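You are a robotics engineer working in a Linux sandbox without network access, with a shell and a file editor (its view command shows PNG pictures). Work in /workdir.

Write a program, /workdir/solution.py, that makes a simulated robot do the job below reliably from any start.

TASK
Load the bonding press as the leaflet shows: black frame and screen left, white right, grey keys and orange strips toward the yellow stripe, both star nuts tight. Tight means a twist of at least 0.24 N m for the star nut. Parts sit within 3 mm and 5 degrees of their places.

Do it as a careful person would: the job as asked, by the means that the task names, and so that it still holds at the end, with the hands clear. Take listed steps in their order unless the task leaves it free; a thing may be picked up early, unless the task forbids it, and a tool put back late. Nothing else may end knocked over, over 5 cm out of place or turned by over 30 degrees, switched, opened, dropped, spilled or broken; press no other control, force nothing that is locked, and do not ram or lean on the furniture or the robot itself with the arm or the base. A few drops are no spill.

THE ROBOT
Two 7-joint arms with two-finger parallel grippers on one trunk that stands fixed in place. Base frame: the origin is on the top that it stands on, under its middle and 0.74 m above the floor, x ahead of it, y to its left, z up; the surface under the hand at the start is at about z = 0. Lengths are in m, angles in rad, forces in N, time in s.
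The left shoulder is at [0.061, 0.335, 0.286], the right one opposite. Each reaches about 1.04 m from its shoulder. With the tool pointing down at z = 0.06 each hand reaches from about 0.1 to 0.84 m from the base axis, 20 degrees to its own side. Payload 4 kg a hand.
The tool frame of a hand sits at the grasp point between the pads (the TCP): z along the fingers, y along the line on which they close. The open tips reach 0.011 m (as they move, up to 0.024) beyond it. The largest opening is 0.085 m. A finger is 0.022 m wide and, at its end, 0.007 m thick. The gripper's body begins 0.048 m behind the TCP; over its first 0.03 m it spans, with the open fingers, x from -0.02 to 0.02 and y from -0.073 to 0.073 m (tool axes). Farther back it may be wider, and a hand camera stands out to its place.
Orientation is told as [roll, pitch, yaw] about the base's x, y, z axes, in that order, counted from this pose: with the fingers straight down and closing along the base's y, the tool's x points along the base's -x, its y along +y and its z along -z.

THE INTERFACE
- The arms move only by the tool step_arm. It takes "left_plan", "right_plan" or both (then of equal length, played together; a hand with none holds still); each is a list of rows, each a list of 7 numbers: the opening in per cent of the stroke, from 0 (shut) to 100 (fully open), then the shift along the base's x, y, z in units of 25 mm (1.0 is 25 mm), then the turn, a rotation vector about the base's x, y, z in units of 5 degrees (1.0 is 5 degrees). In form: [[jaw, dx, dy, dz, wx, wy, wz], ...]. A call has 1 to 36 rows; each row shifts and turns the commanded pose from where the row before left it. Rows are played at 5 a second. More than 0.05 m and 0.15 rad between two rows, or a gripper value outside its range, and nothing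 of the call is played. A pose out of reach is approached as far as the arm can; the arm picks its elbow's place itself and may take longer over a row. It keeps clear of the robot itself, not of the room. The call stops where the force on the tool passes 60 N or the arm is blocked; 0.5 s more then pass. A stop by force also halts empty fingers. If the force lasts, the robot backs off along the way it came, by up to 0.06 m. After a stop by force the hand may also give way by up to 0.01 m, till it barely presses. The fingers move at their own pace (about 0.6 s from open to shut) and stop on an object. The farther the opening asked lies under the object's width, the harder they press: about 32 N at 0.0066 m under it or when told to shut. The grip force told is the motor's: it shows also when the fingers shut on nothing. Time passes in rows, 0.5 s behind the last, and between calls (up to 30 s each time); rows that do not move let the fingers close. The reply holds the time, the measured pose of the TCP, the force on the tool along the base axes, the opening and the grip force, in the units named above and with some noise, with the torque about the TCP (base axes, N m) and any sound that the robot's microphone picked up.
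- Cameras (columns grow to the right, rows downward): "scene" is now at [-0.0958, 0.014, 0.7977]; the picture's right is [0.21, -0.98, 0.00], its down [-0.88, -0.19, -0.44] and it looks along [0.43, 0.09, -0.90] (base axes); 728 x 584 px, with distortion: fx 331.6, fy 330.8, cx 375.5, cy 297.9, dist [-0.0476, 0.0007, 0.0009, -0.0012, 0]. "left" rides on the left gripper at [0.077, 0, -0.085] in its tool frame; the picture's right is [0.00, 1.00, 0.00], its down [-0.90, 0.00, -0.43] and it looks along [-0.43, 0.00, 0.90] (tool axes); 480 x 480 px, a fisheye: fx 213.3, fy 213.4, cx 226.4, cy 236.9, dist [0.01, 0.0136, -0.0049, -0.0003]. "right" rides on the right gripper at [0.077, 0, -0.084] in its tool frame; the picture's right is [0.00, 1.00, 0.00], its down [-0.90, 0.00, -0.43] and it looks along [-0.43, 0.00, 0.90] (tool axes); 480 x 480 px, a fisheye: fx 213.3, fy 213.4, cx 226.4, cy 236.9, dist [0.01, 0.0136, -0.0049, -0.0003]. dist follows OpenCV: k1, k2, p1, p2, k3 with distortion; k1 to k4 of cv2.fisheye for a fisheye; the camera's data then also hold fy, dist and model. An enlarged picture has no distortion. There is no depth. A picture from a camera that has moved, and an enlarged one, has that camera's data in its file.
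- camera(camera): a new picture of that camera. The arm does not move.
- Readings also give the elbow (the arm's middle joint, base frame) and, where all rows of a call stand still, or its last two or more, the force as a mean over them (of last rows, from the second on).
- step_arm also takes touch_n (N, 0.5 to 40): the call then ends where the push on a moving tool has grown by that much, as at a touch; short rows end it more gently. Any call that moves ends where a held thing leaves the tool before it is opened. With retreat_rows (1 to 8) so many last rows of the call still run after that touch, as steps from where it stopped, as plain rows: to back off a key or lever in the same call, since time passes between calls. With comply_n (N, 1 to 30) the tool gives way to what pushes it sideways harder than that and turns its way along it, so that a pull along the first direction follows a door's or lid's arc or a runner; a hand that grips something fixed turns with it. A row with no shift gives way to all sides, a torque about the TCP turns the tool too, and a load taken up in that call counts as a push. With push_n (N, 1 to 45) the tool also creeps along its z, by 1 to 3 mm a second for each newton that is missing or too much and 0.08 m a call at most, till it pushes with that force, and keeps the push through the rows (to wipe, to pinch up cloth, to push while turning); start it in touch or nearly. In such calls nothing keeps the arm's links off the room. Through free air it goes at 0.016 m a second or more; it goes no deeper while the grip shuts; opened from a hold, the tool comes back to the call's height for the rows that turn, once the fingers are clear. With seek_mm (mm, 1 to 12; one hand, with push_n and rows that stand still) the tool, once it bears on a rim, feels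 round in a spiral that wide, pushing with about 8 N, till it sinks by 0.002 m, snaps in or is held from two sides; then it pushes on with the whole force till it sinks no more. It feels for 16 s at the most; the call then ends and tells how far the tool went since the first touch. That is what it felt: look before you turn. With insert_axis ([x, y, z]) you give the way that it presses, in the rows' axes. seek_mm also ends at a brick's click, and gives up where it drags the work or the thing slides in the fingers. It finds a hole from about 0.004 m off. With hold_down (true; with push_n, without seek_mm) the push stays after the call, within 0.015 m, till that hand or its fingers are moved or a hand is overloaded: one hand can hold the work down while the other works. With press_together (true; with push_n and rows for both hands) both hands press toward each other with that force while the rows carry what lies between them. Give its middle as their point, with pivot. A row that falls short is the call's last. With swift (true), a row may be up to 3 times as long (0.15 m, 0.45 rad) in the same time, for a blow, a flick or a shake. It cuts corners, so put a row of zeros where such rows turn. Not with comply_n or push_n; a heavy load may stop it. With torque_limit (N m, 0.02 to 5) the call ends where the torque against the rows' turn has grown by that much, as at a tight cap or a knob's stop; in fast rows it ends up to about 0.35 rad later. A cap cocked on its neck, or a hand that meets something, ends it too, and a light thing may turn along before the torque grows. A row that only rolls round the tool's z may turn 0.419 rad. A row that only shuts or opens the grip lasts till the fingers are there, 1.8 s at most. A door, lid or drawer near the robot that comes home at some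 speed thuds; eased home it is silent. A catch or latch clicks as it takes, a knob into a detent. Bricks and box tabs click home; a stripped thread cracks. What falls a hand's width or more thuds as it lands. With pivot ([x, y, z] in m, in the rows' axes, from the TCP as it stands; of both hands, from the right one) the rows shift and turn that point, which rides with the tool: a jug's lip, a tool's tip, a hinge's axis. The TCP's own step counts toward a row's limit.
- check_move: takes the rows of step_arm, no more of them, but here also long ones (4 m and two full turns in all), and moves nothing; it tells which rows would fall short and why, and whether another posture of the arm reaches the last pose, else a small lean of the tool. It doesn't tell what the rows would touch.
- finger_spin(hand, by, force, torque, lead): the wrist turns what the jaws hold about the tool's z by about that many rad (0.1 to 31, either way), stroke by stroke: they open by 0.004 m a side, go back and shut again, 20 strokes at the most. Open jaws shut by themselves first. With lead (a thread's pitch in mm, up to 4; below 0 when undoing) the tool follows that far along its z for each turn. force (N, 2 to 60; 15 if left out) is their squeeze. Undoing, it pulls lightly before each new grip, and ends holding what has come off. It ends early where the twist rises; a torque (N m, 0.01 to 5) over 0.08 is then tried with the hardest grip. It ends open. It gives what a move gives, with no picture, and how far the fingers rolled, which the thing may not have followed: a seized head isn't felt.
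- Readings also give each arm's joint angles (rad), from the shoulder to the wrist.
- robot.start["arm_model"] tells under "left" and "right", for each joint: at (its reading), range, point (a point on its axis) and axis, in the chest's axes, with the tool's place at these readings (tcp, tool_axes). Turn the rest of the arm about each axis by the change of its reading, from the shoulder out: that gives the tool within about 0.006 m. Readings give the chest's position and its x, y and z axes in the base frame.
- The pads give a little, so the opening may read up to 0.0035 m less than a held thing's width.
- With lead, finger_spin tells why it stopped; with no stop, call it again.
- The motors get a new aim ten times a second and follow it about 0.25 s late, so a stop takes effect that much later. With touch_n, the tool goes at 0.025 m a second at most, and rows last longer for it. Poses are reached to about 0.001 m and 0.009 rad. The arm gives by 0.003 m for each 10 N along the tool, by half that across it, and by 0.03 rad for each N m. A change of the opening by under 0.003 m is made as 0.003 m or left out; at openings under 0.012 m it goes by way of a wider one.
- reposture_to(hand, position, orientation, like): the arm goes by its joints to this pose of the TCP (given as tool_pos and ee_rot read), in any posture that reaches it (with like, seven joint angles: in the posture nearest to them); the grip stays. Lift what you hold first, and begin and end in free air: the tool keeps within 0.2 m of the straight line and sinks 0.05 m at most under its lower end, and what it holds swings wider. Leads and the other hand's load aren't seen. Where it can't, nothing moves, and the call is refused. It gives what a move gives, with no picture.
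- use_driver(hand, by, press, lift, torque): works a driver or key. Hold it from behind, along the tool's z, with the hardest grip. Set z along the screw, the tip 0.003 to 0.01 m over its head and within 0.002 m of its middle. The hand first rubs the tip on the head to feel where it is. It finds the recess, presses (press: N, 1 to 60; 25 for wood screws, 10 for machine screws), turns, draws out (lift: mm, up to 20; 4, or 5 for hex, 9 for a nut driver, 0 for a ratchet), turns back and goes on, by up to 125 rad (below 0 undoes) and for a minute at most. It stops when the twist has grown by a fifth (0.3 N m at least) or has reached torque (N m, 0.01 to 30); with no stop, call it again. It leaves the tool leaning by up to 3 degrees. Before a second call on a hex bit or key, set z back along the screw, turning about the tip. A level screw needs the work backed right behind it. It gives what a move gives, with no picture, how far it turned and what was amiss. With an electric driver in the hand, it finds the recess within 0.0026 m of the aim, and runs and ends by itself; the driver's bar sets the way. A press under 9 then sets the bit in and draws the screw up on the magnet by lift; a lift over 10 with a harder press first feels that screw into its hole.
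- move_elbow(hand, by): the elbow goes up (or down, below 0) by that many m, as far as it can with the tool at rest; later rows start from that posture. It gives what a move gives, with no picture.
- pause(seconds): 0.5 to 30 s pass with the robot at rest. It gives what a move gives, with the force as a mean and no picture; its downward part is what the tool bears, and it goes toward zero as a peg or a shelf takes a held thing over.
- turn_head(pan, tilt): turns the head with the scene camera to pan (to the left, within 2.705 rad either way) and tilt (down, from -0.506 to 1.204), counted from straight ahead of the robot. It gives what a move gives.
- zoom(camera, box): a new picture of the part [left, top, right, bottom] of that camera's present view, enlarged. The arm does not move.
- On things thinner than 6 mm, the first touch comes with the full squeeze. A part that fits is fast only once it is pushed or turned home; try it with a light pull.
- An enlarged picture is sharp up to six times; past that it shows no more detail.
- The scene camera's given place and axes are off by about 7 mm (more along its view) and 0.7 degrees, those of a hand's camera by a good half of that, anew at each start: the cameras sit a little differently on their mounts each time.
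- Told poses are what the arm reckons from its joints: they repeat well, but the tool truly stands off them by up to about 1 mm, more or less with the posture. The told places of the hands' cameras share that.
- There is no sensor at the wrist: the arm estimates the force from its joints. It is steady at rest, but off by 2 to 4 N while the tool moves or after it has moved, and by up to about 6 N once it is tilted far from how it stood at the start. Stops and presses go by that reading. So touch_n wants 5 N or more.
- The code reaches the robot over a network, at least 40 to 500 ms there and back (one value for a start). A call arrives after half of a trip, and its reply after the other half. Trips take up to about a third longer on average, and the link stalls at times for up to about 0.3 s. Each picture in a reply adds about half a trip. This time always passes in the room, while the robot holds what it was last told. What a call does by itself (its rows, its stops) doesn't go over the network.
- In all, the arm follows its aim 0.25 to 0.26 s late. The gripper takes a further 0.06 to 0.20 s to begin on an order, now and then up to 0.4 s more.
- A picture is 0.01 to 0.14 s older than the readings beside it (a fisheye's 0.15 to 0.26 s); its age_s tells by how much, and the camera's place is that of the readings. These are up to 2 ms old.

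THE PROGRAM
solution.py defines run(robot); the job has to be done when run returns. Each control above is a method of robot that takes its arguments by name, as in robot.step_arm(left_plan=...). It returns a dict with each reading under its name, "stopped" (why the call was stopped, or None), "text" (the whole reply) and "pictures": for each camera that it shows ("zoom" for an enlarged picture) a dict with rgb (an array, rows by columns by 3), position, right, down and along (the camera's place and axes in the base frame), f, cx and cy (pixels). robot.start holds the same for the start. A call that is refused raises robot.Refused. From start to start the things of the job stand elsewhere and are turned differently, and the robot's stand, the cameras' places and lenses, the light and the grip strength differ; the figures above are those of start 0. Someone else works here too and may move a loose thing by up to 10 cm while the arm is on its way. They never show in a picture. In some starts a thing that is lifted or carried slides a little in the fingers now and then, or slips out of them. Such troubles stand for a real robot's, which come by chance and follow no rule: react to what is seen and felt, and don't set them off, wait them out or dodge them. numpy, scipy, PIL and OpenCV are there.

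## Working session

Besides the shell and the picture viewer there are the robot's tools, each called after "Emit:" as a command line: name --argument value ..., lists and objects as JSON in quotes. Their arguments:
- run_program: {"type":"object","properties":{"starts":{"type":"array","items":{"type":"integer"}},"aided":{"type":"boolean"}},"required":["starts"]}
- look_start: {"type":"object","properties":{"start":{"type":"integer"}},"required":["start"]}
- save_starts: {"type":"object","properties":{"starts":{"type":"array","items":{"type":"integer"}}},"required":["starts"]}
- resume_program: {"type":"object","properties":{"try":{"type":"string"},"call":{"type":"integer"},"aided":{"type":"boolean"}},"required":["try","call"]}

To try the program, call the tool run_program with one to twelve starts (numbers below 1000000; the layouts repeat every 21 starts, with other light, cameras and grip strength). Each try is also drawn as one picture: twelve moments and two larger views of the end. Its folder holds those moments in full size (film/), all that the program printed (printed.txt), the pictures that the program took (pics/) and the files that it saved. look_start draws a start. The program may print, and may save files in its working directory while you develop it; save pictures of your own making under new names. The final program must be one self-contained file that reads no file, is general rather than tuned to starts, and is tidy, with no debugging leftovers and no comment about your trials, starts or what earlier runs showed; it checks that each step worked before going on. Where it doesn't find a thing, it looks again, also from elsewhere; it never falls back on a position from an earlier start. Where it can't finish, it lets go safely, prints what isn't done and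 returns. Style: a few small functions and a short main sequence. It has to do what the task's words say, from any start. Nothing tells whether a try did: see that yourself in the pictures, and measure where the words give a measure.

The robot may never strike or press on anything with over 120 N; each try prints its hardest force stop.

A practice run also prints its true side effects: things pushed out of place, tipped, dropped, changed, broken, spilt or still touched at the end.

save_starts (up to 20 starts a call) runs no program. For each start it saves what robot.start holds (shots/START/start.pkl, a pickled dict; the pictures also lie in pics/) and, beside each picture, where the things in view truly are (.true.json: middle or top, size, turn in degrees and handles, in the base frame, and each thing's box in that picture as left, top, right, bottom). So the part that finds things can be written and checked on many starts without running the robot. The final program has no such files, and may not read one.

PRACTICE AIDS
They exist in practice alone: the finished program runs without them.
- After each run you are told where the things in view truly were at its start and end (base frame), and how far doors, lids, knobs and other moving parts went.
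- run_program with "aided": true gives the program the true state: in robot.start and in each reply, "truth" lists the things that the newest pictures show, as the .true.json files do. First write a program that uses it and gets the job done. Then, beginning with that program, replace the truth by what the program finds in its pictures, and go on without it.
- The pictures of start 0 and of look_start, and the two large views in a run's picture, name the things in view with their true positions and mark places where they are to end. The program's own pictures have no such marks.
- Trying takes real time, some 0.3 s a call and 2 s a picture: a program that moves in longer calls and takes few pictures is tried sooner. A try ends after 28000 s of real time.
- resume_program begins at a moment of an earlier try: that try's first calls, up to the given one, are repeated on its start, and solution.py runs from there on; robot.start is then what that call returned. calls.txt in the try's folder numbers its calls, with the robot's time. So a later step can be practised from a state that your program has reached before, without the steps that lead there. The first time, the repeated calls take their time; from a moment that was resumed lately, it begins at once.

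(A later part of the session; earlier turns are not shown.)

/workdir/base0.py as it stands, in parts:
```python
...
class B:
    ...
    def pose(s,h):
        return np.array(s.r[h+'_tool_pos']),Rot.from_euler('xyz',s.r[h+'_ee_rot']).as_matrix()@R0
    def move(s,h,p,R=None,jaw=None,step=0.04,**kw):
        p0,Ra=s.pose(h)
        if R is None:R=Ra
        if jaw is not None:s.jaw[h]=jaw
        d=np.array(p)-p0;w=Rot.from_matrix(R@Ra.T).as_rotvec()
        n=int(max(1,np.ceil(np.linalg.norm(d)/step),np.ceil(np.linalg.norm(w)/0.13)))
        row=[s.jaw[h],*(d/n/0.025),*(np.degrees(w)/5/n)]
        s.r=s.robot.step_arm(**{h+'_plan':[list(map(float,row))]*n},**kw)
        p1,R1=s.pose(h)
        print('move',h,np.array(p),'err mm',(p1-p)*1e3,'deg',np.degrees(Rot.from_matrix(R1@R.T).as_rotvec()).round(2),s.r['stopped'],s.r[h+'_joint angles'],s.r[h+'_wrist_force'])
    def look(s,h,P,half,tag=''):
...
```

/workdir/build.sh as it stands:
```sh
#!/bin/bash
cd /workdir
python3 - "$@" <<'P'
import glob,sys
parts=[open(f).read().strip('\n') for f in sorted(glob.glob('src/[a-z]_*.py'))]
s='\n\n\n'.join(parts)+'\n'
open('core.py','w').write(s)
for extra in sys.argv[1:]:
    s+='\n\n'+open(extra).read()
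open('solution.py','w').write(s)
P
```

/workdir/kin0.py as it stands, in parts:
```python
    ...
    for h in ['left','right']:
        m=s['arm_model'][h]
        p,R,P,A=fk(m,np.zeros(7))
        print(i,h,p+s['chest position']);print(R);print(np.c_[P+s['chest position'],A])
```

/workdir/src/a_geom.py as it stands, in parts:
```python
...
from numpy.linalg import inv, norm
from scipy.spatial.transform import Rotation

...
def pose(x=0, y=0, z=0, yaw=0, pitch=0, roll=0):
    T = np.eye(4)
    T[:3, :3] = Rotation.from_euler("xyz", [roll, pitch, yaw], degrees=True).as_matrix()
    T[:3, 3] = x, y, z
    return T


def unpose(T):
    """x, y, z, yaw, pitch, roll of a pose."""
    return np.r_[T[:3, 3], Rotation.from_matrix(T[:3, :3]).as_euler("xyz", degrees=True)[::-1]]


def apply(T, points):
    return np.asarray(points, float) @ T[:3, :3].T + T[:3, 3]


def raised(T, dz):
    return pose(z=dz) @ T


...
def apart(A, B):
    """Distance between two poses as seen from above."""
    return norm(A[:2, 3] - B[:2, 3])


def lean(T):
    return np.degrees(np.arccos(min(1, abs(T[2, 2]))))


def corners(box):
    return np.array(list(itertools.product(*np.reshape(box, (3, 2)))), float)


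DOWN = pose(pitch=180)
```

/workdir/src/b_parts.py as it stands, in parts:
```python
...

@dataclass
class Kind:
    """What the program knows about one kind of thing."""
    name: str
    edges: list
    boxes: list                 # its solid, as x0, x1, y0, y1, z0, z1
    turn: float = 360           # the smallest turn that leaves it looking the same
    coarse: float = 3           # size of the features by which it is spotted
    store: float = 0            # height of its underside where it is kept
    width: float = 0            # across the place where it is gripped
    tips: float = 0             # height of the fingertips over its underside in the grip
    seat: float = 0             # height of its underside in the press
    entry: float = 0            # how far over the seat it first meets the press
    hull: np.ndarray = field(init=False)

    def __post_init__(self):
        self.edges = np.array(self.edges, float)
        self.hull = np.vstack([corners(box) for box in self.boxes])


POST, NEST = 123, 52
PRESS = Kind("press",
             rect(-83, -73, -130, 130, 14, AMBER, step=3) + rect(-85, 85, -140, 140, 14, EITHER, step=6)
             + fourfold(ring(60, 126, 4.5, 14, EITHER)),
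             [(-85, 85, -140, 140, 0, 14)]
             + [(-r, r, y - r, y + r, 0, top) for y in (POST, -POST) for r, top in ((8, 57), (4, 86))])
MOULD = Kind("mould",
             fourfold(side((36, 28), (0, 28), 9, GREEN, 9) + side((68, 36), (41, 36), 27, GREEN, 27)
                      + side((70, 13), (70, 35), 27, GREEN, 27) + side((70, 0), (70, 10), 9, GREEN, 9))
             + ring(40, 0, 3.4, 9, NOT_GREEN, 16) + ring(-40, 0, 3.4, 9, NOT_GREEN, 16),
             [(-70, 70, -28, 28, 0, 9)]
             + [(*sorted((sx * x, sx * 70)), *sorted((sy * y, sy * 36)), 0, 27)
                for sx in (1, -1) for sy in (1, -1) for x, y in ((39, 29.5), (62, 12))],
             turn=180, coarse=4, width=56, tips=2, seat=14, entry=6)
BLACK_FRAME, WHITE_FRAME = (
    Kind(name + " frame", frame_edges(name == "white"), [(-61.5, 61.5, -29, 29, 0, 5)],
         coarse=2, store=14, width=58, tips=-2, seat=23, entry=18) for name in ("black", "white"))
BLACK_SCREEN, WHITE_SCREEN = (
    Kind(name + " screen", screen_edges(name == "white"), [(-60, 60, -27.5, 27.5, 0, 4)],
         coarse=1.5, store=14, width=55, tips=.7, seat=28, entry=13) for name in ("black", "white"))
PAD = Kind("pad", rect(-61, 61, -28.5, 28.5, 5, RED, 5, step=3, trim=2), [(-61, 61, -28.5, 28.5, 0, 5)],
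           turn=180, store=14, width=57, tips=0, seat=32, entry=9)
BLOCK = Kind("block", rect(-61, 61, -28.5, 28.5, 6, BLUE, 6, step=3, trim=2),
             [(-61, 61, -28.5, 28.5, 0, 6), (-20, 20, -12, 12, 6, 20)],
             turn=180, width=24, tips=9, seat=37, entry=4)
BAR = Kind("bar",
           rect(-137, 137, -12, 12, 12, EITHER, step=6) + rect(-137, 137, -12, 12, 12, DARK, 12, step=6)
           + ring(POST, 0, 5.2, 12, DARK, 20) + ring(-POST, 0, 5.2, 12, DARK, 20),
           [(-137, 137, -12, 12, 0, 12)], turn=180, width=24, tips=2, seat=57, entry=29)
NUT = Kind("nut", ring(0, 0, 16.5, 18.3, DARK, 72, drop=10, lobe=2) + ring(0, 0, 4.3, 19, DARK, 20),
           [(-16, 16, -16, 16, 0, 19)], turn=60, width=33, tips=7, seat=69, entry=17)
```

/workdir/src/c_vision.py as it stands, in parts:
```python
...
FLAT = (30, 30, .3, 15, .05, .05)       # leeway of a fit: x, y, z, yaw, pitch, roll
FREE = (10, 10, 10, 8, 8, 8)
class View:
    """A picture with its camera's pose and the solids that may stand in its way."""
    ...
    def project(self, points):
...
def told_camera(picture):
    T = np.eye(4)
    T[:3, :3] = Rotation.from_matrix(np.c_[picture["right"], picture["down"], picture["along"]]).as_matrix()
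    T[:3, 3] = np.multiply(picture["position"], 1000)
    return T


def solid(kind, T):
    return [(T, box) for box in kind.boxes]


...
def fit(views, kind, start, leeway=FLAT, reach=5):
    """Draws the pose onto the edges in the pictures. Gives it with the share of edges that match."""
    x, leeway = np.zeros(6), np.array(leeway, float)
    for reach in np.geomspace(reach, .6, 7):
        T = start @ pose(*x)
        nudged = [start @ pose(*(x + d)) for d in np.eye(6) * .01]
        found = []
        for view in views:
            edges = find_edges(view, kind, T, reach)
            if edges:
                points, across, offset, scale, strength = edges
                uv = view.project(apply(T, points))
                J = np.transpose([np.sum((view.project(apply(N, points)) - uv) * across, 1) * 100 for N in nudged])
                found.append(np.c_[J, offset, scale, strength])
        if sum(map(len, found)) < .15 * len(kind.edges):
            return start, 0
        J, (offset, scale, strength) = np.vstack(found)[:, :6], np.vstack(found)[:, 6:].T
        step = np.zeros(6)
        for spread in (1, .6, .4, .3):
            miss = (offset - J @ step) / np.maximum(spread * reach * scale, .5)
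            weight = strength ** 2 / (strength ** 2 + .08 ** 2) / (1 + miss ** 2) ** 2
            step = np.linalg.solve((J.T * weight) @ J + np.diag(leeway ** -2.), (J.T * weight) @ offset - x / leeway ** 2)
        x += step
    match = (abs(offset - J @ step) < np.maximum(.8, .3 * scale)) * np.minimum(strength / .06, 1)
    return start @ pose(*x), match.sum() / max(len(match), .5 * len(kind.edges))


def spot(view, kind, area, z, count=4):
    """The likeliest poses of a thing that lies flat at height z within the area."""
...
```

```bash
cd /workdir; df -h . | tail -1; python3 - <<'E'
import re
s=open('src/b_parts.py').read()
s=s.replace('''    coarse: float = 3           # size of the features by which it is spotted
''','''    coarse: float = 3           # size of the features by which it is spotted
    contrast: float = .15       # the least that its edges usually show
''')
s=s.replace("turn=180, coarse=4, width=56, tips=2,","turn=180, coarse=4, contrast=.07, width=56, tips=2.5,")
s=s.replace("coarse=2, store=14,","coarse=2, contrast=.18, store=14,")
s=s.replace("coarse=1.5, store=14,","coarse=1.5, contrast=.12, store=14,")
s=s.replace("turn=180, store=14, width=57","turn=180, contrast=.25, store=14, width=57")
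s=s.replace("turn=60, width=33","turn=60, contrast=.25, width=33")
s=s.replace("turn=180, width=24, tips=2,","turn=180, width=24, tips=4,")
open('src/b_parts.py','w').write(s)
s=open('src/c_vision.py').read()
s=s.replace("* np.minimum(strength / .06, 1)","* np.clip(2 * strength / kind.contrast - 1, 0, 1)")
s=s.replace("(strength ** 2 + .08 ** 2)","(strength ** 2 + kind.contrast ** 2)")
open('src/c_vision.py','w').write(s)
E
cat > src/d_arm.py <<'E'
# ---------------------------------------------------------------- an arm

STROKE, TRAVEL = 85.3, 135              # the largest opening; height of the tool on its ways
UPPER, FORE, HAND = 420.8, 314.3, 309.5


def tip_reach(opening):
    """How far the fingertips stand out past the tool's origin."""
    return 25 - .00269 * (opening - 16) ** 2


def hand_solid(T, opening):
    half, tip = opening / 2, tip_reach(opening)
    finger = [(-11, 11, half, half + 7.5, tip - 38, tip), (-9, 9, half, half + 14, tip - 44, tip - 8),
              (-20, 20, half - 8, half + 10, -80, tip - 43), (-14, 14, half, half + 33, tip - 75, tip - 43)]
    mirrored = [(x0, x1, -y1, -y0, z0, z1) for x0, x1, y0, y1, z0, z1 in finger]
    body = [(-20, 20, -70, 70, -100, tip - 75), (-64, 40, -38, 38, -140, -66), (-48, 48, -48, 48, -360, -140),
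            (60, 102, -18, 18, -125, -87), (40, 88, -47, 47, -200, -135)]
    return [(T, box) for box in finger + mirrored + body]


def gap(these, those):
    """The least distance between two sets of boxes, below 0 where they overlap."""
    def widest(a, b):
        points = np.array([apply(T, corners(box)) for T, box in b])
        local = np.array([apply(inv(T), points) for T, _ in a])
        limits = np.reshape([box for _, box in a], (-1, 1, 3, 2))
        return np.maximum(local.min(2) - limits[..., 1], limits[..., 0] - local.max(2)).max(2)
    return np.maximum(widest(these, those), widest(those, these).T).min()


class Arm:
    def __init__(self, robot, name):
        self.robot, self.name, self.sign = robot, name, 1 if name == "left" else -1
        start = robot.start
        points = np.array(start["arm_model"][name]["point"]) + start["chest position"]
        self.shoulder = np.r_[points[0, :2], points[1, 2]] * 1000
        self.aim, self.opening = None, STROKE
        self.take(start)
        self.mount = inv(self.T) @ told_camera(robot.camera(camera=name)["pictures"][name])

    def take(self, reply):
        """Notes a reply's readings. Tells whether the call ran to its end."""
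        roll, pitch, yaw = np.degrees(reply[self.name + "_ee_rot"])
        self.T = pose(*np.multiply(reply[self.name + "_tool_pos"], 1000), yaw, pitch, roll) @ DOWN
        self.joints = np.array(reply[self.name + "_joint angles"])
        self.width = reply[self.name + "_grip_width"] * 1000
        self.squeeze = reply[self.name + "_gripper_force"]
        self.reply = reply
        off = np.inf if self.aim is None else np.abs(unpose(inv(self.aim) @ self.T) / [.7, .7, .7, .45, .45, .45]).max()
        if off > 1:
            self.aim = self.T
        return not reply["stopped"]

    def wrist(self, T):
        return T[:3, 3] - HAND * T[:3, 2] - self.shoulder

    def posture(self, T):
        """Joint angles for a tool pose with the elbow up, and how freely the arm moves there (0 to 1)."""
        w = self.wrist(T)
        bearing = np.arctan2(w[1], w[0])
        elbow = np.arccos(np.clip((w @ w - UPPER ** 2 - FORE ** 2) / (2 * UPPER * FORE), -1, 1))
        lift = np.arctan2(norm(w[:2]), w[2]) - np.arctan2(FORE * np.sin(elbow), UPPER + FORE * np.cos(elbow))
        W = Rotation.from_euler("ZY", [bearing, lift + elbow]).as_matrix().T @ T[:3, :3] * [-1, -1, 1]
        twist = np.arctan(W[1, 2] / (W[0, 2] + 1e-9))
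        W = Rotation.from_euler("z", -twist).as_matrix() @ W
        bend, roll = np.arctan2(W[0, 2], W[2, 2]), np.arctan2(W[1, 0], W[1, 1])
        s = self.sign
        room = min((2.5 - elbow) / .12, (elbow - .3) / .5, (2.92 - abs(roll)) / .4, (1.95 - abs(bend)) / .2,
                   (1.2 - abs(twist)) / .5, (2 - abs(bearing)) / .2, 1)
        return np.array([-s * bearing, lift, 0, elbow, s * twist, bend, s * roll]), room

    def play(self, poses, **options):
        """Runs the tool through the poses, one row each."""
        for first in range(0, len(poses), 36):
            rows = []
            for T in poses[first:first + 36]:
                turn = Rotation.from_matrix(T[:3, :3] @ self.aim[:3, :3].T).as_rotvec(degrees=True)
                rows.append([100 * self.opening / STROKE, *(T - self.aim)[:3, 3] / 25, *turn / 5])
                self.aim = T
            if not self.take(self.robot.step_arm(**{self.name + "_plan": np.array(rows).tolist()}, **options)):
                return False
        return True

    def line(self, goal, step=20, **options):
        """A straight move. Tells whether it got there."""
        start = self.aim
        turn = Rotation.from_matrix(goal[:3, :3] @ start[:3, :3].T).as_rotvec()
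        n = int(max(norm((goal - start)[:3, 3]) / step, norm(turn) / .1)) + 1
        poses = []
        for t in np.arange(1, n + 1) / n:
            T = start + t * (goal - start)
            T[:3, :3] = Rotation.from_rotvec(t * turn).as_matrix() @ start[:3, :3]
            poses.append(T)
        return self.play(poses, **options) and self.at(goal)

    def at(self, goal):
        off = unpose(inv(goal) @ self.T)
        return norm(off[:3]) < 4 and norm(off[3:]) < 2

    def way(self, start, goal):
        """Poses along a line that skirts the shoulder, turning the way round that the wrist allows."""
        def split(T):
            axis = np.cross([0, 0, -1], T[:3, 2])
            tilt = axis * np.radians(lean(T)) / max(norm(axis), 1e-9)
            upright = Rotation.from_rotvec(-tilt).as_matrix() @ T[:3, :3]
            w = self.wrist(T)
            swivel = (np.arctan2(-upright[1, 0], -upright[0, 0]) - np.arctan2(w[1], w[0])) % (2 * np.pi)
            return np.r_[w[:2], T[2, 3], tilt, swivel]
        a, b = split(start), split(goal)
        nearest = min(250, norm(a[:2]), norm(b[:2]))
        poses = [start]
        for t in np.linspace(0, 1, 301)[1:]:
            x, y, z, *tilt, swivel = a + t * (b - a)
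            T = pose(yaw=np.degrees(np.arctan2(y, x) + swivel)) @ DOWN
            T[:3, :3] = Rotation.from_rotvec(tilt).as_matrix() @ T[:3, :3]
            T[:2, 3] = np.multiply((x, y), max(1, nearest / np.hypot(x, y))) + self.shoulder[:2] + HAND * T[:2, 2]
            T[2, 3] = z
            step = inv(poses[-1]) @ T
            if t == 1 or norm(step[:3, 3]) > 28 or Rotation.from_matrix(step[:3, :3]).magnitude() > .11:
                poses.append(T)
        return poses[1:]

    def reposture(self, T):
        self.aim = T
        try:
            self.take(self.robot.reposture_to(
                hand=self.name, position=(T[:3, 3] / 1000).tolist(), like=self.posture(T)[0].tolist(),
                orientation=np.radians(unpose(T @ DOWN)[:2:-1]).tolist()))
        except self.robot.Refused:
            self.aim = self.T

    def travel(self, goal, height=TRAVEL):
        """Up, across and down to the goal. Tells whether it got there."""
        if self.aim[2, 3] < height - 1 and not self.line(raised(self.aim, height - self.aim[2, 3])):
            return False
        over = raised(goal, max(0, height - goal[2, 3]))
        if not self.play(self.way(self.aim, over)):
            return False
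        if not self.at(over) or np.abs(self.joints - self.posture(over)[0]).max() > .6:
            self.reposture(over)
        return self.at(over) and (over[2, 3] == goal[2, 3] or self.line(goal))

    def jaws(self, opening):
        self.opening = float(np.clip(opening, 0, STROKE))
        self.play([self.aim] * 3)

    def holds(self, kind):
        return self.squeeze > 4 and -5.5 < self.width - kind.width < 4.5

    def view(self, solids=(), zoom=None):
        """The hand camera's picture, or its enlargement around the points given as zoom."""
        self.take(self.robot.pause(seconds=.5))
        if zoom is None:
            picture = self.robot.camera(camera=self.name)["pictures"][self.name]
        else:
            picture = enlarge(self.robot, self.name, View(self.robot.start["pictures"][self.name], self.T @ self.mount), zoom)
        return View(picture, self.T @ self.mount, [*solids, *hand_solid(self.T, self.width)])


def enlarge(robot, camera, whole, points):
    uv, size = whole.project(points), np.array(whole.rgb.shape[1::-1])
    half = np.clip(np.max(np.ptp(uv, axis=0) / size) * .54, 1 / 12, .45) * size
    middle = np.clip((uv.min(0) + uv.max(0)) / 2, half, size - half)
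    return robot.zoom(camera=camera, box=[int(v) for v in (*(middle - half), *(middle + half))])["pictures"]["zoom"]


def surround(kind, T, margin):
    """The corners of a thing's outline, widened by the margin."""
    low, high = kind.hull.min(0) - [margin, margin, 0], kind.hull.max(0) + [margin, margin, 0]
    return apply(T, corners(np.c_[low, high]))
E
cat > src/e_job.py <<'E'
# ---------------------------------------------------------------- the bench

BENCH = (20, 520, -780, 780)
PITCH, TWIST = 1.25, .45                # of the studs' thread; to which the nuts are tightened


class GiveUp(Exception):
    pass


@dataclass(eq=False)
class Part:
    kind: Kind
    T: np.ndarray
    seated: bool = False


@dataclass
class Plan:
    cost: float
    arm: Arm
    grip: np.ndarray            # the tool's pose in the part's frame
    turn: float                 # added to the goal's yaw, for a part that fits either way round


class Bench:
    """The two arms and what they have seen."""

    def __init__(self, robot):
        self.robot, self.arms = robot, [Arm(robot, "left"), Arm(robot, "right")]
        self.press, self.parts = None, []
        self.fixed = [(pose(*arm.shoulder[:2]), (-50, 50, -50, 50, 0, 340)) for arm in self.arms]
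        self.fixed.append((pose(), (-60, 55, -55, 55, 0, 800)))

    def solids(self, but=None):
        return (solid(PRESS, self.press)
                + [box for part in self.parts if part is not but for box in solid(part.kind, part.T)])

    def park(self, arm):
        y = arm.sign * 420 if self.press is None else self.press[1, 3] + arm.sign * 490
        rest = pose(320, y, 250, 180) @ DOWN
        if not arm.at(rest) and not arm.travel(rest, 180):
            raise GiveUp(f"the {arm.name} arm can't get out of the way")

    def use(self, arm):
        for other in self.arms:
            if other is not arm:
                self.park(other)


def detect(bench, arm, kind, area=BENCH, heights=None, wide=None, want=2):
    """Loose things of a kind in the picture of a hand's camera, or of the head's if arm is None.
    Each one that is spotted is confirmed in an enlargement."""
    robot = bench.robot
    wide = wide or (arm.view() if arm else View(robot.camera(camera="scene")["pictures"]["scene"]))
    leeway = (30, 30, 4, 15, 1, 1) if arm else (30, 30, 10, 15, 1, 1)
    taken = [part.T for part in bench.parts if part.kind is kind and part.seated]
    guesses = [fit([wide], kind, T, leeway) for z in heights or [kind.store] for T in spot(wide, kind, area, z, 5)]
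    found = []
    for T, match in sorted(guesses, key=lambda guess: -guess[1])[:want + len(taken) + 3]:
        if match < .3 or len(found) == want or any(apart(T, other) < 25 for other in taken + found):
            continue
        points = surround(kind, T, 12)
        close = arm.view(zoom=points) if arm else View(enlarge(robot, "scene", wide, points))
        T, match = fit([close], kind, T, (10, 10, 5, 8, 3, 3), 4)
        if match > .6:
            found.append(T)
    return found


def find_press(bench):
    for pan in (0, .4, -.4):
        bench.robot.turn_head(pan=pan, tilt=1.1)
        for T in detect(bench, None, PRESS, (150, 420, -400, 400), want=1):
            x, y, _, yaw, _, _ = unpose(T)
            return pose(x, y, 0, yaw)
    raise GiveUp("the press wasn't found")


def calibrate(bench, arm):
    """Finds the press and the camera's true seat on the hand from three sides."""
    bench.use(arm)
    sights, middle = [], bench.press[:3, 3]
    bearing = np.degrees(np.arctan2(*(middle - arm.shoulder)[1::-1]))
    for swivel in (90, 180, 270, 135, 225):
        if len(sights) == 3 or not arm.travel(pose(*middle[:2], 190, bearing + swivel) @ pose(x=15) @ DOWN):
            continue
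        view = arm.view(zoom=surround(PRESS, bench.press, 10))
        near = np.repeat(middle[:2], 2) + [-40, 40, -40, 40]
        T, match = max((fit([view], PRESS, T, FREE) for T in spot(view, PRESS, near, 0, 2)), key=lambda f: f[1])
        if match > .6:
            sights.append((view, arm.T, view.project(apply(T, PRESS.edges[::8, :3]))))
    if len(sights) < 3:
        raise GiveUp(f"the {arm.name} camera doesn't show the press")

    def misses(x):
        points = apply(bench.press @ pose(*x[6:8], 0, x[8]), PRESS.edges[::8, :3])
        for view, tool, _ in sights:
            view.T = tool @ arm.mount @ pose(*x[:6])
        return np.concatenate([(view.project(points) - uv).ravel() for view, _, uv in sights] + [x[:3] / 4, x[3:6] / .4])

    x = least_squares(misses, np.zeros(9)).x
    arm.mount, bench.press = arm.mount @ pose(*x[:6]), bench.press @ pose(*x[6:8], 0, x[8])


def note(bench, kind, poses):
    """Enters what was seen; a part that is known already keeps its entry."""
    for T in poses:
        if not any(part.kind is kind and apart(part.T, T) < 30 for part in bench.parts):
            bench.parts.append(Part(kind, T))


def lookouts(bench):
    """Moves the hands to places from which they see the bench; the head looks last."""
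    y = bench.press[1, 3]
    for x, aside, swivel in ((300, 250, 180), (320, 490, 180), (330, 0, 180), (250, 520, 100), (380, 300, 260)):
        for arm in bench.arms:
            bench.use(arm)
            spot_y = y + arm.sign * aside
            bearing = np.degrees(np.arctan2(spot_y - arm.shoulder[1], x - arm.shoulder[0]))
            if arm.travel(pose(x, spot_y, 230, bearing + swivel) @ DOWN):
                yield arm
    bench.use(None)
    yield None


def survey(bench, needed):
    """Looks around until as many things of each kind are known as the list holds."""
    for arm in lookouts(bench):
        wide = arm.view() if arm else None
        for kind in dict.fromkeys(needed):
            if sum(part.kind is kind for part in bench.parts) < needed.count(kind):
                note(bench, kind, detect(bench, arm, kind, wide=wide, want=needed.count(kind)))
        if len(bench.parts) >= len(needed):
            return


def search(bench, kind, arm, near):
    """Looks again for a part that has left its place: around there first, then from elsewhere."""
    def places():
        if arm and arm.travel(raised(arm.aim, 210 - arm.aim[2, 3])):
            yield arm, np.repeat(near[:2, 3], 2) + [-170, 170, -170, 170]
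        for other in lookouts(bench):
            yield other, BENCH
    for eye, area in places():
        for T in detect(bench, eye, kind, area, sorted({0, 14, 30})):
            if not any(part.kind is kind and apart(part.T, T) < 30 for part in bench.parts):
                bench.parts.append(Part(kind, T))
                return bench.parts[-1]
    raise GiveUp(f"the {kind.name} wasn't found")


# ---------------------------------------------------------------- choosing a grip

def grips(kind, tilts):
    for yaw, tilt in itertools.product(range(0, 360, min(kind.turn, 180)), tilts):
        tips = pose(z=kind.tips + 11 * np.sin(np.radians(abs(tilt))), yaw=yaw + 30 * (kind is NUT), pitch=tilt)
        yield abs(tilt), tips @ pose(z=tip_reach(kind.width)) @ DOWN


def stance_cost(bench, arm, T, opening, solids):
    """What speaks against working at this tool pose; infinite where the arm can't."""
    room = min(arm.posture(T)[1], arm.posture(raised(T, TRAVEL - T[2, 3]))[1])
    across = arm.sign * (bench.press[1, 3] - T[1, 3])
    if room < 0 or across > 290:
        return np.inf
    hand = hand_solid(T, opening)
    body, things = gap(hand, bench.fixed), gap(hand, solids)
    if body < 12:
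        return np.inf
    points = np.vstack([apply(T, corners(box)) for _, box in hand])
    far_back = np.max(points[:, 0] - .5 * points[:, 2]) - 450
    return (12 * (1 - room) + max(across, 0) / 40 + max(40 - body, 0) / 2
            + 3 * max(1.5 - things, 0) + max(far_back, 0) / 2)


def choose(bench, part, goal, tilts=range(-40, 41, 5), failed=()):
    """The best arm and grip with which to take the part to the goal, or None."""
    kind, solids, plans = part.kind, bench.solids(but=part), []
    for arm, (tilt, grip) in itertools.product(bench.arms, grips(kind, tilts)):
        cost = tilt * (.8 if kind.store else .4) + stance_cost(bench, arm, part.T @ grip, kind.width + 10, solids)
        cost += 25 * sum(plan.arm is arm and np.allclose(plan.grip, grip) for plan in failed)
        for turn in range(0, 360, kind.turn) if cost < np.inf else ():
            end = goal @ pose(yaw=turn) @ grip
            swing = abs(arm.posture(end)[0][6] - arm.posture(part.T @ grip)[0][6])
            plans.append(Plan(cost + swing + stance_cost(bench, arm, end, kind.width + 6, solids), arm, grip, turn))
    best = min(plans, key=lambda plan: plan.cost, default=None)
    return best if best and best.cost < np.inf else None


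# ---------------------------------------------------------------- taking and setting down

def refit(views, kind, T, leeway, shifts):
    """Fits from the expected pose and, if that doesn't match, from the shifted ones."""
    best = fit(views, kind, T, leeway)
    for shift in shifts:
        if best[1] > .75:
            break
        best = max(best, fit(views, kind, T @ pose(*shift), leeway), key=lambda f: f[1])
    return best


def look_at(bench, arm, part):
    """Measures a part where it should be. Tells whether it is there."""
    kind = part.kind
    solids = [box for other in bench.parts if other.kind is MOULD and other is not part for box in solid(MOULD, other.T)[1:]]
    views = [arm.view(solids, None if kind is BAR else surround(kind, part.T, 14))]
    shifts = [(x, y, 0, yaw) for x, y, yaw in itertools.product((0, 7, -7), (0, 7, -7), (0, 8, -8))][1:]
    T, match = refit(views, kind, part.T, (10, 10, 4, 8, 3, 3), shifts)
    if match > .5:
        part.T = T
    return match > .5


def level(T, z):
    x, y, _, yaw, _, _ = unpose(T)
    return pose(x, y, z, yaw)


def pick(bench, part, plan):
    """Takes the part. Gives "held", "moved" if it wasn't where expected, or "missed"."""
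    arm, kind, expected = plan.arm, part.kind, part.T
    bench.use(arm)
    arm.opening = min(kind.width + 24, STROKE)
    if not arm.travel(raised(part.T @ plan.grip, 75)):
        return "missed"
    for clear in (kind.hull[:, 2].max() - kind.tips + 8, 0):
        if not look_at(bench, arm, part):
            return "gone"
        if apart(part.T, expected) > 12:
            return "moved"
        rest = min((0, 14), key=lambda z: abs(z - part.T[2, 3]))
        if abs(part.T[2, 3] - rest) < 2 and lean(part.T) < 2:
            part.T = level(part.T, rest)
        goal = part.T @ plan.grip
        if clear:
            arm.opening = kind.width + 10
            if not arm.line(raised(goal, clear), 4, touch_n=8):
                return "missed"
    arm.line(raised(goal, arm.aim[2, 3] - goal[2, 3] - 2))
    arm.line(goal, 1.5, touch_n=7)
    if arm.T[2, 3] - goal[2, 3] > 2:
        return "missed"
    arm.jaws(kind.width - 8)
    if not arm.holds(kind):
        arm.jaws(kind.width + 10)
        return "missed"
    return "held"


def in_hand(arm, kind, held):
    """Measures how the part lies in the fingers. Gives its pose in the tool's frame, or None."""
    views = [arm.view(zoom=surround(kind, arm.T @ held, 8))] + ([arm.view()] if kind is BAR else [])
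    shifts = [(x, 0, z, 0, pitch) for x, z, pitch in itertools.product((0, 6, -6), (0, -4), (0, 6, -6, 14, -14))][1:]
    T, match = refit(views, kind, arm.T @ held, (8, .7, 3, 4 if kind is NUT else .7, 5, 1), shifts)
    return inv(arm.T) @ T if match > .45 else None


def press_from(bench, arm, solids):
    """The press as this arm sees it from where it is now."""
    T, match = fit([arm.view(solids)], PRESS, bench.press, (2, 2, .7, .6, .1, .1), 2.5)
    return T if match > .4 else bench.press


def set_in(bench, arm, part, held, place):
    """Carries the held part over its place (in the press's frame) and lowers it until it bears.
    Tells whether it went down as far as it should."""
    kind, press = part.kind, bench.press
    lowest = (arm.T @ held)[2, 3] - arm.T[2, 3]
    if not arm.travel(raised(press @ place @ inv(held), kind.entry + 22), 100 - lowest):
        return False
    for nudge in ((0, 0), (0, 0), (1, 0), (-1, 0), (0, 1), (0, -1)):
        for clear in (5, 2):
            if not arm.holds(kind):
                return False
            seen = in_hand(arm, kind, held)
            held = held if seen is None else seen
            press = press_from(bench, arm, bench.solids(but=part)[1:] + solid(kind, arm.T @ held))
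            goal = press @ place @ pose(*nudge) @ inv(held)
            arm.line(raised(goal, kind.entry + clear), 5)
        arm.line(raised(goal, kind.entry - 6 if kind is NUT else -2), 1, touch_n=9)
        short = arm.T[2, 3] - goal[2, 3]
        print(kind.name, "stops", round(short, 1), "mm over its seat")
        part.T = arm.T @ held
        if not arm.holds(kind):
            return False
        if short < (kind.entry + 2 if kind is NUT else 2.5):
            return True
        arm.line(raised(goal, kind.entry + 8), 5)
    return False


def let_go(arm, kind):
    arm.jaws(kind.width + 6)
    arm.line(raised(arm.aim, 25), 5)
    arm.opening = min(kind.width + 24, STROKE)
    arm.line(raised(arm.aim, 45))


def tighten(arm):
    for _ in range(6):
        reply = arm.robot.finger_spin(hand=arm.name, by=31, force=15, torque=TWIST, lead=PITCH)
        arm.take(reply)
        print(reply["text"])
        if reply["stopped"]:
            return True
    return False


def install(bench, kind, side):
    """Brings one part to its place on the left (1) or right (-1) side of the press."""
    place = pose(0, 0, kind.seat, 90) if kind is BAR else pose(0, side * (POST if kind is NUT else NEST), kind.seat)
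    loose = [part for part in bench.parts if part.kind is kind and not part.seated]
    part = max(loose, key=lambda part: side * part.T[1, 3]) if loose else search(bench, kind, None, None)
    failed = []
    for _ in range(8):
        plan = choose(bench, part, bench.press @ place, [0] if kind is NUT else range(-40, 41, 5), failed)
        if plan is None:
            raise GiveUp(f"no arm reaches the {kind.name}")
        arm = plan.arm
        outcome = pick(bench, part, plan)
        if outcome == "held":
            down = set_in(bench, arm, part, inv(arm.T) @ part.T, place @ pose(yaw=plan.turn))
            if down and kind is NUT:
                tighten(arm)
            let_go(arm, kind)
            outcome = "set" if look_at(bench, arm, part) else "gone"
            off = unpose(inv(place @ pose(yaw=plan.turn)) @ inv(press_from(bench, arm, bench.solids()[1:])) @ part.T)
            print(kind.name, "lies", off.round(2))
            if outcome == "set" and down:
                part.seated = True
                return
        if outcome == "gone":
            bench.parts.remove(part)
            part = search(bench, kind, arm, part.T)
        elif outcome == "missed":
            failed.append(plan)
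    raise GiveUp(f"the {kind.name} can't be brought to its place")


STEPS = [(MOULD, 1), (MOULD, -1), (BLACK_FRAME, 1), (WHITE_FRAME, -1), (BLACK_SCREEN, 1), (WHITE_SCREEN, -1),
         (PAD, 1), (PAD, -1), (BLOCK, 1), (BLOCK, -1), (BAR, 0), (NUT, 1), (NUT, -1)]


def run(robot):
    bench = Bench(robot)
    for arm in bench.arms:
        arm.line(pose(min(arm.T[0, 3], 400), arm.T[1, 3], 340) @ DOWN)
        arm.reposture(pose(320, arm.sign * 420, 300, 180) @ DOWN)
    bench.press = find_press(bench)
    for arm in bench.arms:
        calibrate(bench, arm)
    survey(bench, [kind for kind, _ in STEPS])
    for kind, side in STEPS:
        install(bench, kind, side)
    bench.use(None)
E
sed -i 's/^@dataclass$/@dataclass(eq=False)/' src/b_parts.py
sed -i 's/^from scipy.spatial.transform import Rotation/from scipy.optimize import least_squares\nfrom scipy.spatial.transform import Rotation/' src/a_geom.py
cat > dev.py <<'E'
# ---- development logging (not part of the final program)
import pickle as _pk, time as _tm, traceback as _tb, sys as _sys
np.set_printoptions(precision=2, suppress=True, linewidth=200)
_L = {"pics": [], "fits": []}
_now = [0.0, 0]
class _Proxy:
    def __init__(s, r): s._r = r; s.start = r.start; s.Refused = r.Refused
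    def __getattr__(s, n):
        f = getattr(s._r, n)
        def call(**kw):
            try: r = f(**kw)
            except s._r.Refused as e:
                print("   REFUSED", n, e); raise
            _now[1] += 1
            _now[0] = r.get("time_s", _now[0])
            if r.get("stopped") and "as much as was asked" not in r["stopped"]: print("   STOP", _now, n, r["stopped"][:230])
            for k in r:
                if "sound" in k or "heard" in k: print("   SOUND", _now, n, k, r[k])
                elif k not in _KEYS: _KEYS.add(k); print("   KEY", _now, k, str(r[k])[:200])
            return r
        return call
_KEYS = set()
_fit0 = fit
def fit(views, kind, start, leeway=FLAT, reach=5):
    T, q = _fit0(views, kind, start, leeway, reach)
    for v in views:
        if not hasattr(v, "idx"):
            v.idx = len(_L["pics"])
            _L["pics"].append(dict(lens={**v.lens, "rgb": cv2.imencode(".jpg", v.lens["rgb"], [1, 96, cv2.IMWRITE_JPEG_SAMPLING_FACTOR, cv2.IMWRITE_JPEG_SAMPLING_FACTOR_444])[1]}, T=v.T, solids=v.solids, call=_now[1]))
    f = _sys._getframe(1); who = []
    while f and len(who) < 4: who.append(f.f_code.co_name); f = f.f_back
    _L["fits"].append(dict(v=[v.idx for v in views], kind=kind.name, start=start, leeway=leeway, reach=reach, T=T, q=q, who=who, call=_now[1]))
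    return T, q
def _show(x):
    if isinstance(x, np.ndarray) and x.shape == (4, 4): return str(unpose(x))
    if isinstance(x, Plan): return f"<{x.arm.name} cost {x.cost:.0f} grip {unpose(x.grip @ DOWN)} turn {x.turn}>"
    if isinstance(x, Part): return f"<{x.kind.name} {unpose(x.T)}>"
    if isinstance(x, (Kind, Arm)): return x.name
    if isinstance(x, (list, tuple)): return "[" + ", ".join(map(_show, x)) + "]"
    return str(x)
def _trace(name, args=(), q=False):
    f = globals().get(name)
    if f is None: return
    def g(*a, **k):
        n = len(_L["fits"])
        r = f(*a, **k)
        qs = " q=%.2f/%d #%d" % (max(x["q"] for x in _L["fits"][n:]), len(_L["fits"]) - n, _L["fits"][-1]["v"][0]) if q and len(_L["fits"]) > n else ""
        if not (name == "detect" and not r): print(f" [{_now[1]}] {name}", *[_show(a[i]) for i in args], "->", _show(r) + qs)
        return r
    globals()[name] = g
for _n, _a, _q in [("detect", (1, 2), 1), ("choose", (1,), 0), ("look_at", (2,), 1), ("pick", (), 0), ("in_hand", (), 1), ("press_from", (), 1), ("set_in", (), 0), ("search", (1,), 0), ("tighten", (), 0)]: _trace(_n, _a, _q)
_cal0 = calibrate
def calibrate(bench, arm):
    m = arm.mount; _cal0(bench, arm); print("calibrated", arm.name, unpose(inv(m) @ arm.mount), unpose(bench.press), [round(f["q"], 2) for f in _L["fits"][-6:]])
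_run0 = run
def run(robot):
    t = _tm.time(); _KEYS.update(robot.start)
    try: _run0(_Proxy(robot))
    except Exception: print("CRASH", _tb.format_exc())
    _pk.dump(_L, open("log.pkl", "wb"))
    print("END", _now, "real %.0f s" % (_tm.time() - t), "cpu %.0f" % _tm.process_time())
    print("\n" * 1500)
E
./build.sh dev.py; python3 -c "import solution"
```

```text
/dev/vda        252G  1.5G   80G   2% /
```

Emit:
run_program --starts '[15]' --aided true

```text
start 15: the program ran to its end; ended at 718 s after 418 calls; force stops 0; side effects: none; picture: runs/006_start15/film.png
truly, at the start (base frame, m): alignment mould middle [0.212, 0.514, 0.014], turned -102.0 degrees; black phone frame middle [0.23, 0.257, 0.017], turned -87.0 degrees; black front screen middle [0.371, 0.358, 0.016], turned 93.0 degrees; silicone pad middle [0.209, -0.162, 0.017], turned -104.0 degrees; pressure block middle [0.374, -0.174, 0.01], turned -89.0 degrees; alignment mould middle [0.251, -0.404, 0.014], turned -94.0 degrees; white phone frame middle [0.225, 0.35, 0.017], turned 93.0 degrees; white front screen middle [0.376, 0.264, 0.016], turned -87.0 degrees; silicone pad middle [0.186, -0.254, 0.017], turned -104.0 degrees; pressure block middle [0.434, -0.295, 0.01], turned -83.0 degrees; bridge bar middle [0.428, 0.037, 0.006], turned -88.0 degrees; star nut middle [0.362, 0.493, 0.01], turned -12.0 degrees; star nut middle [0.411, -0.403, 0.01], turned 71.0 degrees; press leaflet middle [0.574, 0.058, 0.133], turned -92.0 degrees; sealed cragfil carton middle [0.621, -0.255, 0.052], turned -89.0 degrees; ribbed screen rest middle [0.297, 0.307, 0.007], turned -87.0 degrees
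truly, at the end (base frame, m): alignment mould middle [0.258, 0.102, 0.03], turned -90.0 degrees; black phone frame middle [0.257, 0.103, 0.027], turned -90.0 degrees; black front screen middle [0.257, 0.101, 0.032], turned -90.0 degrees; silicone pad middle [0.209, -0.162, 0.017], turned -104.0 degrees; pressure block middle [0.374, -0.174, 0.01], turned -89.0 degrees; alignment mould middle [0.258, -0.002, 0.03], turned -90.0 degrees; white phone frame middle [0.258, -0.003, 0.027], turned -90.0 degrees; white front screen middle [0.258, -0.003, 0.031], turned -90.0 degrees; silicone pad middle [0.186, -0.254, 0.017], turned -104.0 degrees; pressure block middle [0.434, -0.295, 0.01], turned -83.0 degrees; bridge bar middle [0.428, 0.037, 0.006], turned -88.0 degrees; star nut middle [0.362, 0.493, 0.01], turned -12.0 degrees; star nut middle [0.411, -0.403, 0.01], turned 71.0 degrees; ribbed mat rest middle [0.198, -0.208, 0.007], turned -104.0 degrees; press leaflet middle [0.574, 0.058, 0.133], turned -92.0 degrees; ribbed screen rest middle [0.297, 0.307, 0.007], turned -87.0 degrees
stopped in row 3 (left hand): the held thing left the tool; the commanded pose is now the measured one
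   KEY [709.1, 411] stopped in row 3 (left hand) the held thing left the tool; the commanded pose is now the measured one
 [411] set_in -> False
   KEY [715.9, 416] 3.09 times; it has an f, cx and cy of its own 
 [416] look_at <white screen [257.77  -2.16  27.91  -0.05   0.13   0.31]> -> True q=0.98/1 #103
 [418] press_from -> [257.33  50.79  -0.12  -0.02  -0.     0.01] q=0.72/1 #104
white screen lies [ 0.45 -0.94  0.03 -0.03  0.13  0.31]
CRASH Traceback (most recent call last):
  File "solution.py", line 914, in run
    try: _run0(_Proxy(robot))
         ~~~~~^^^^^^^^^^^^^^^
  File "solution.py", line 853, in run
    install(bench, kind, side)
    ~~~~~~~^^^^^^^^^^^^^^^^^^^
  File "solution.py", line 836, in install
    raise GiveUp(f"the {kind.name} can't be brought to its place")
<run_path>.GiveUp: the white screen can't be brought to its place

END [717.8, 418] real 277 s cpu 25
```

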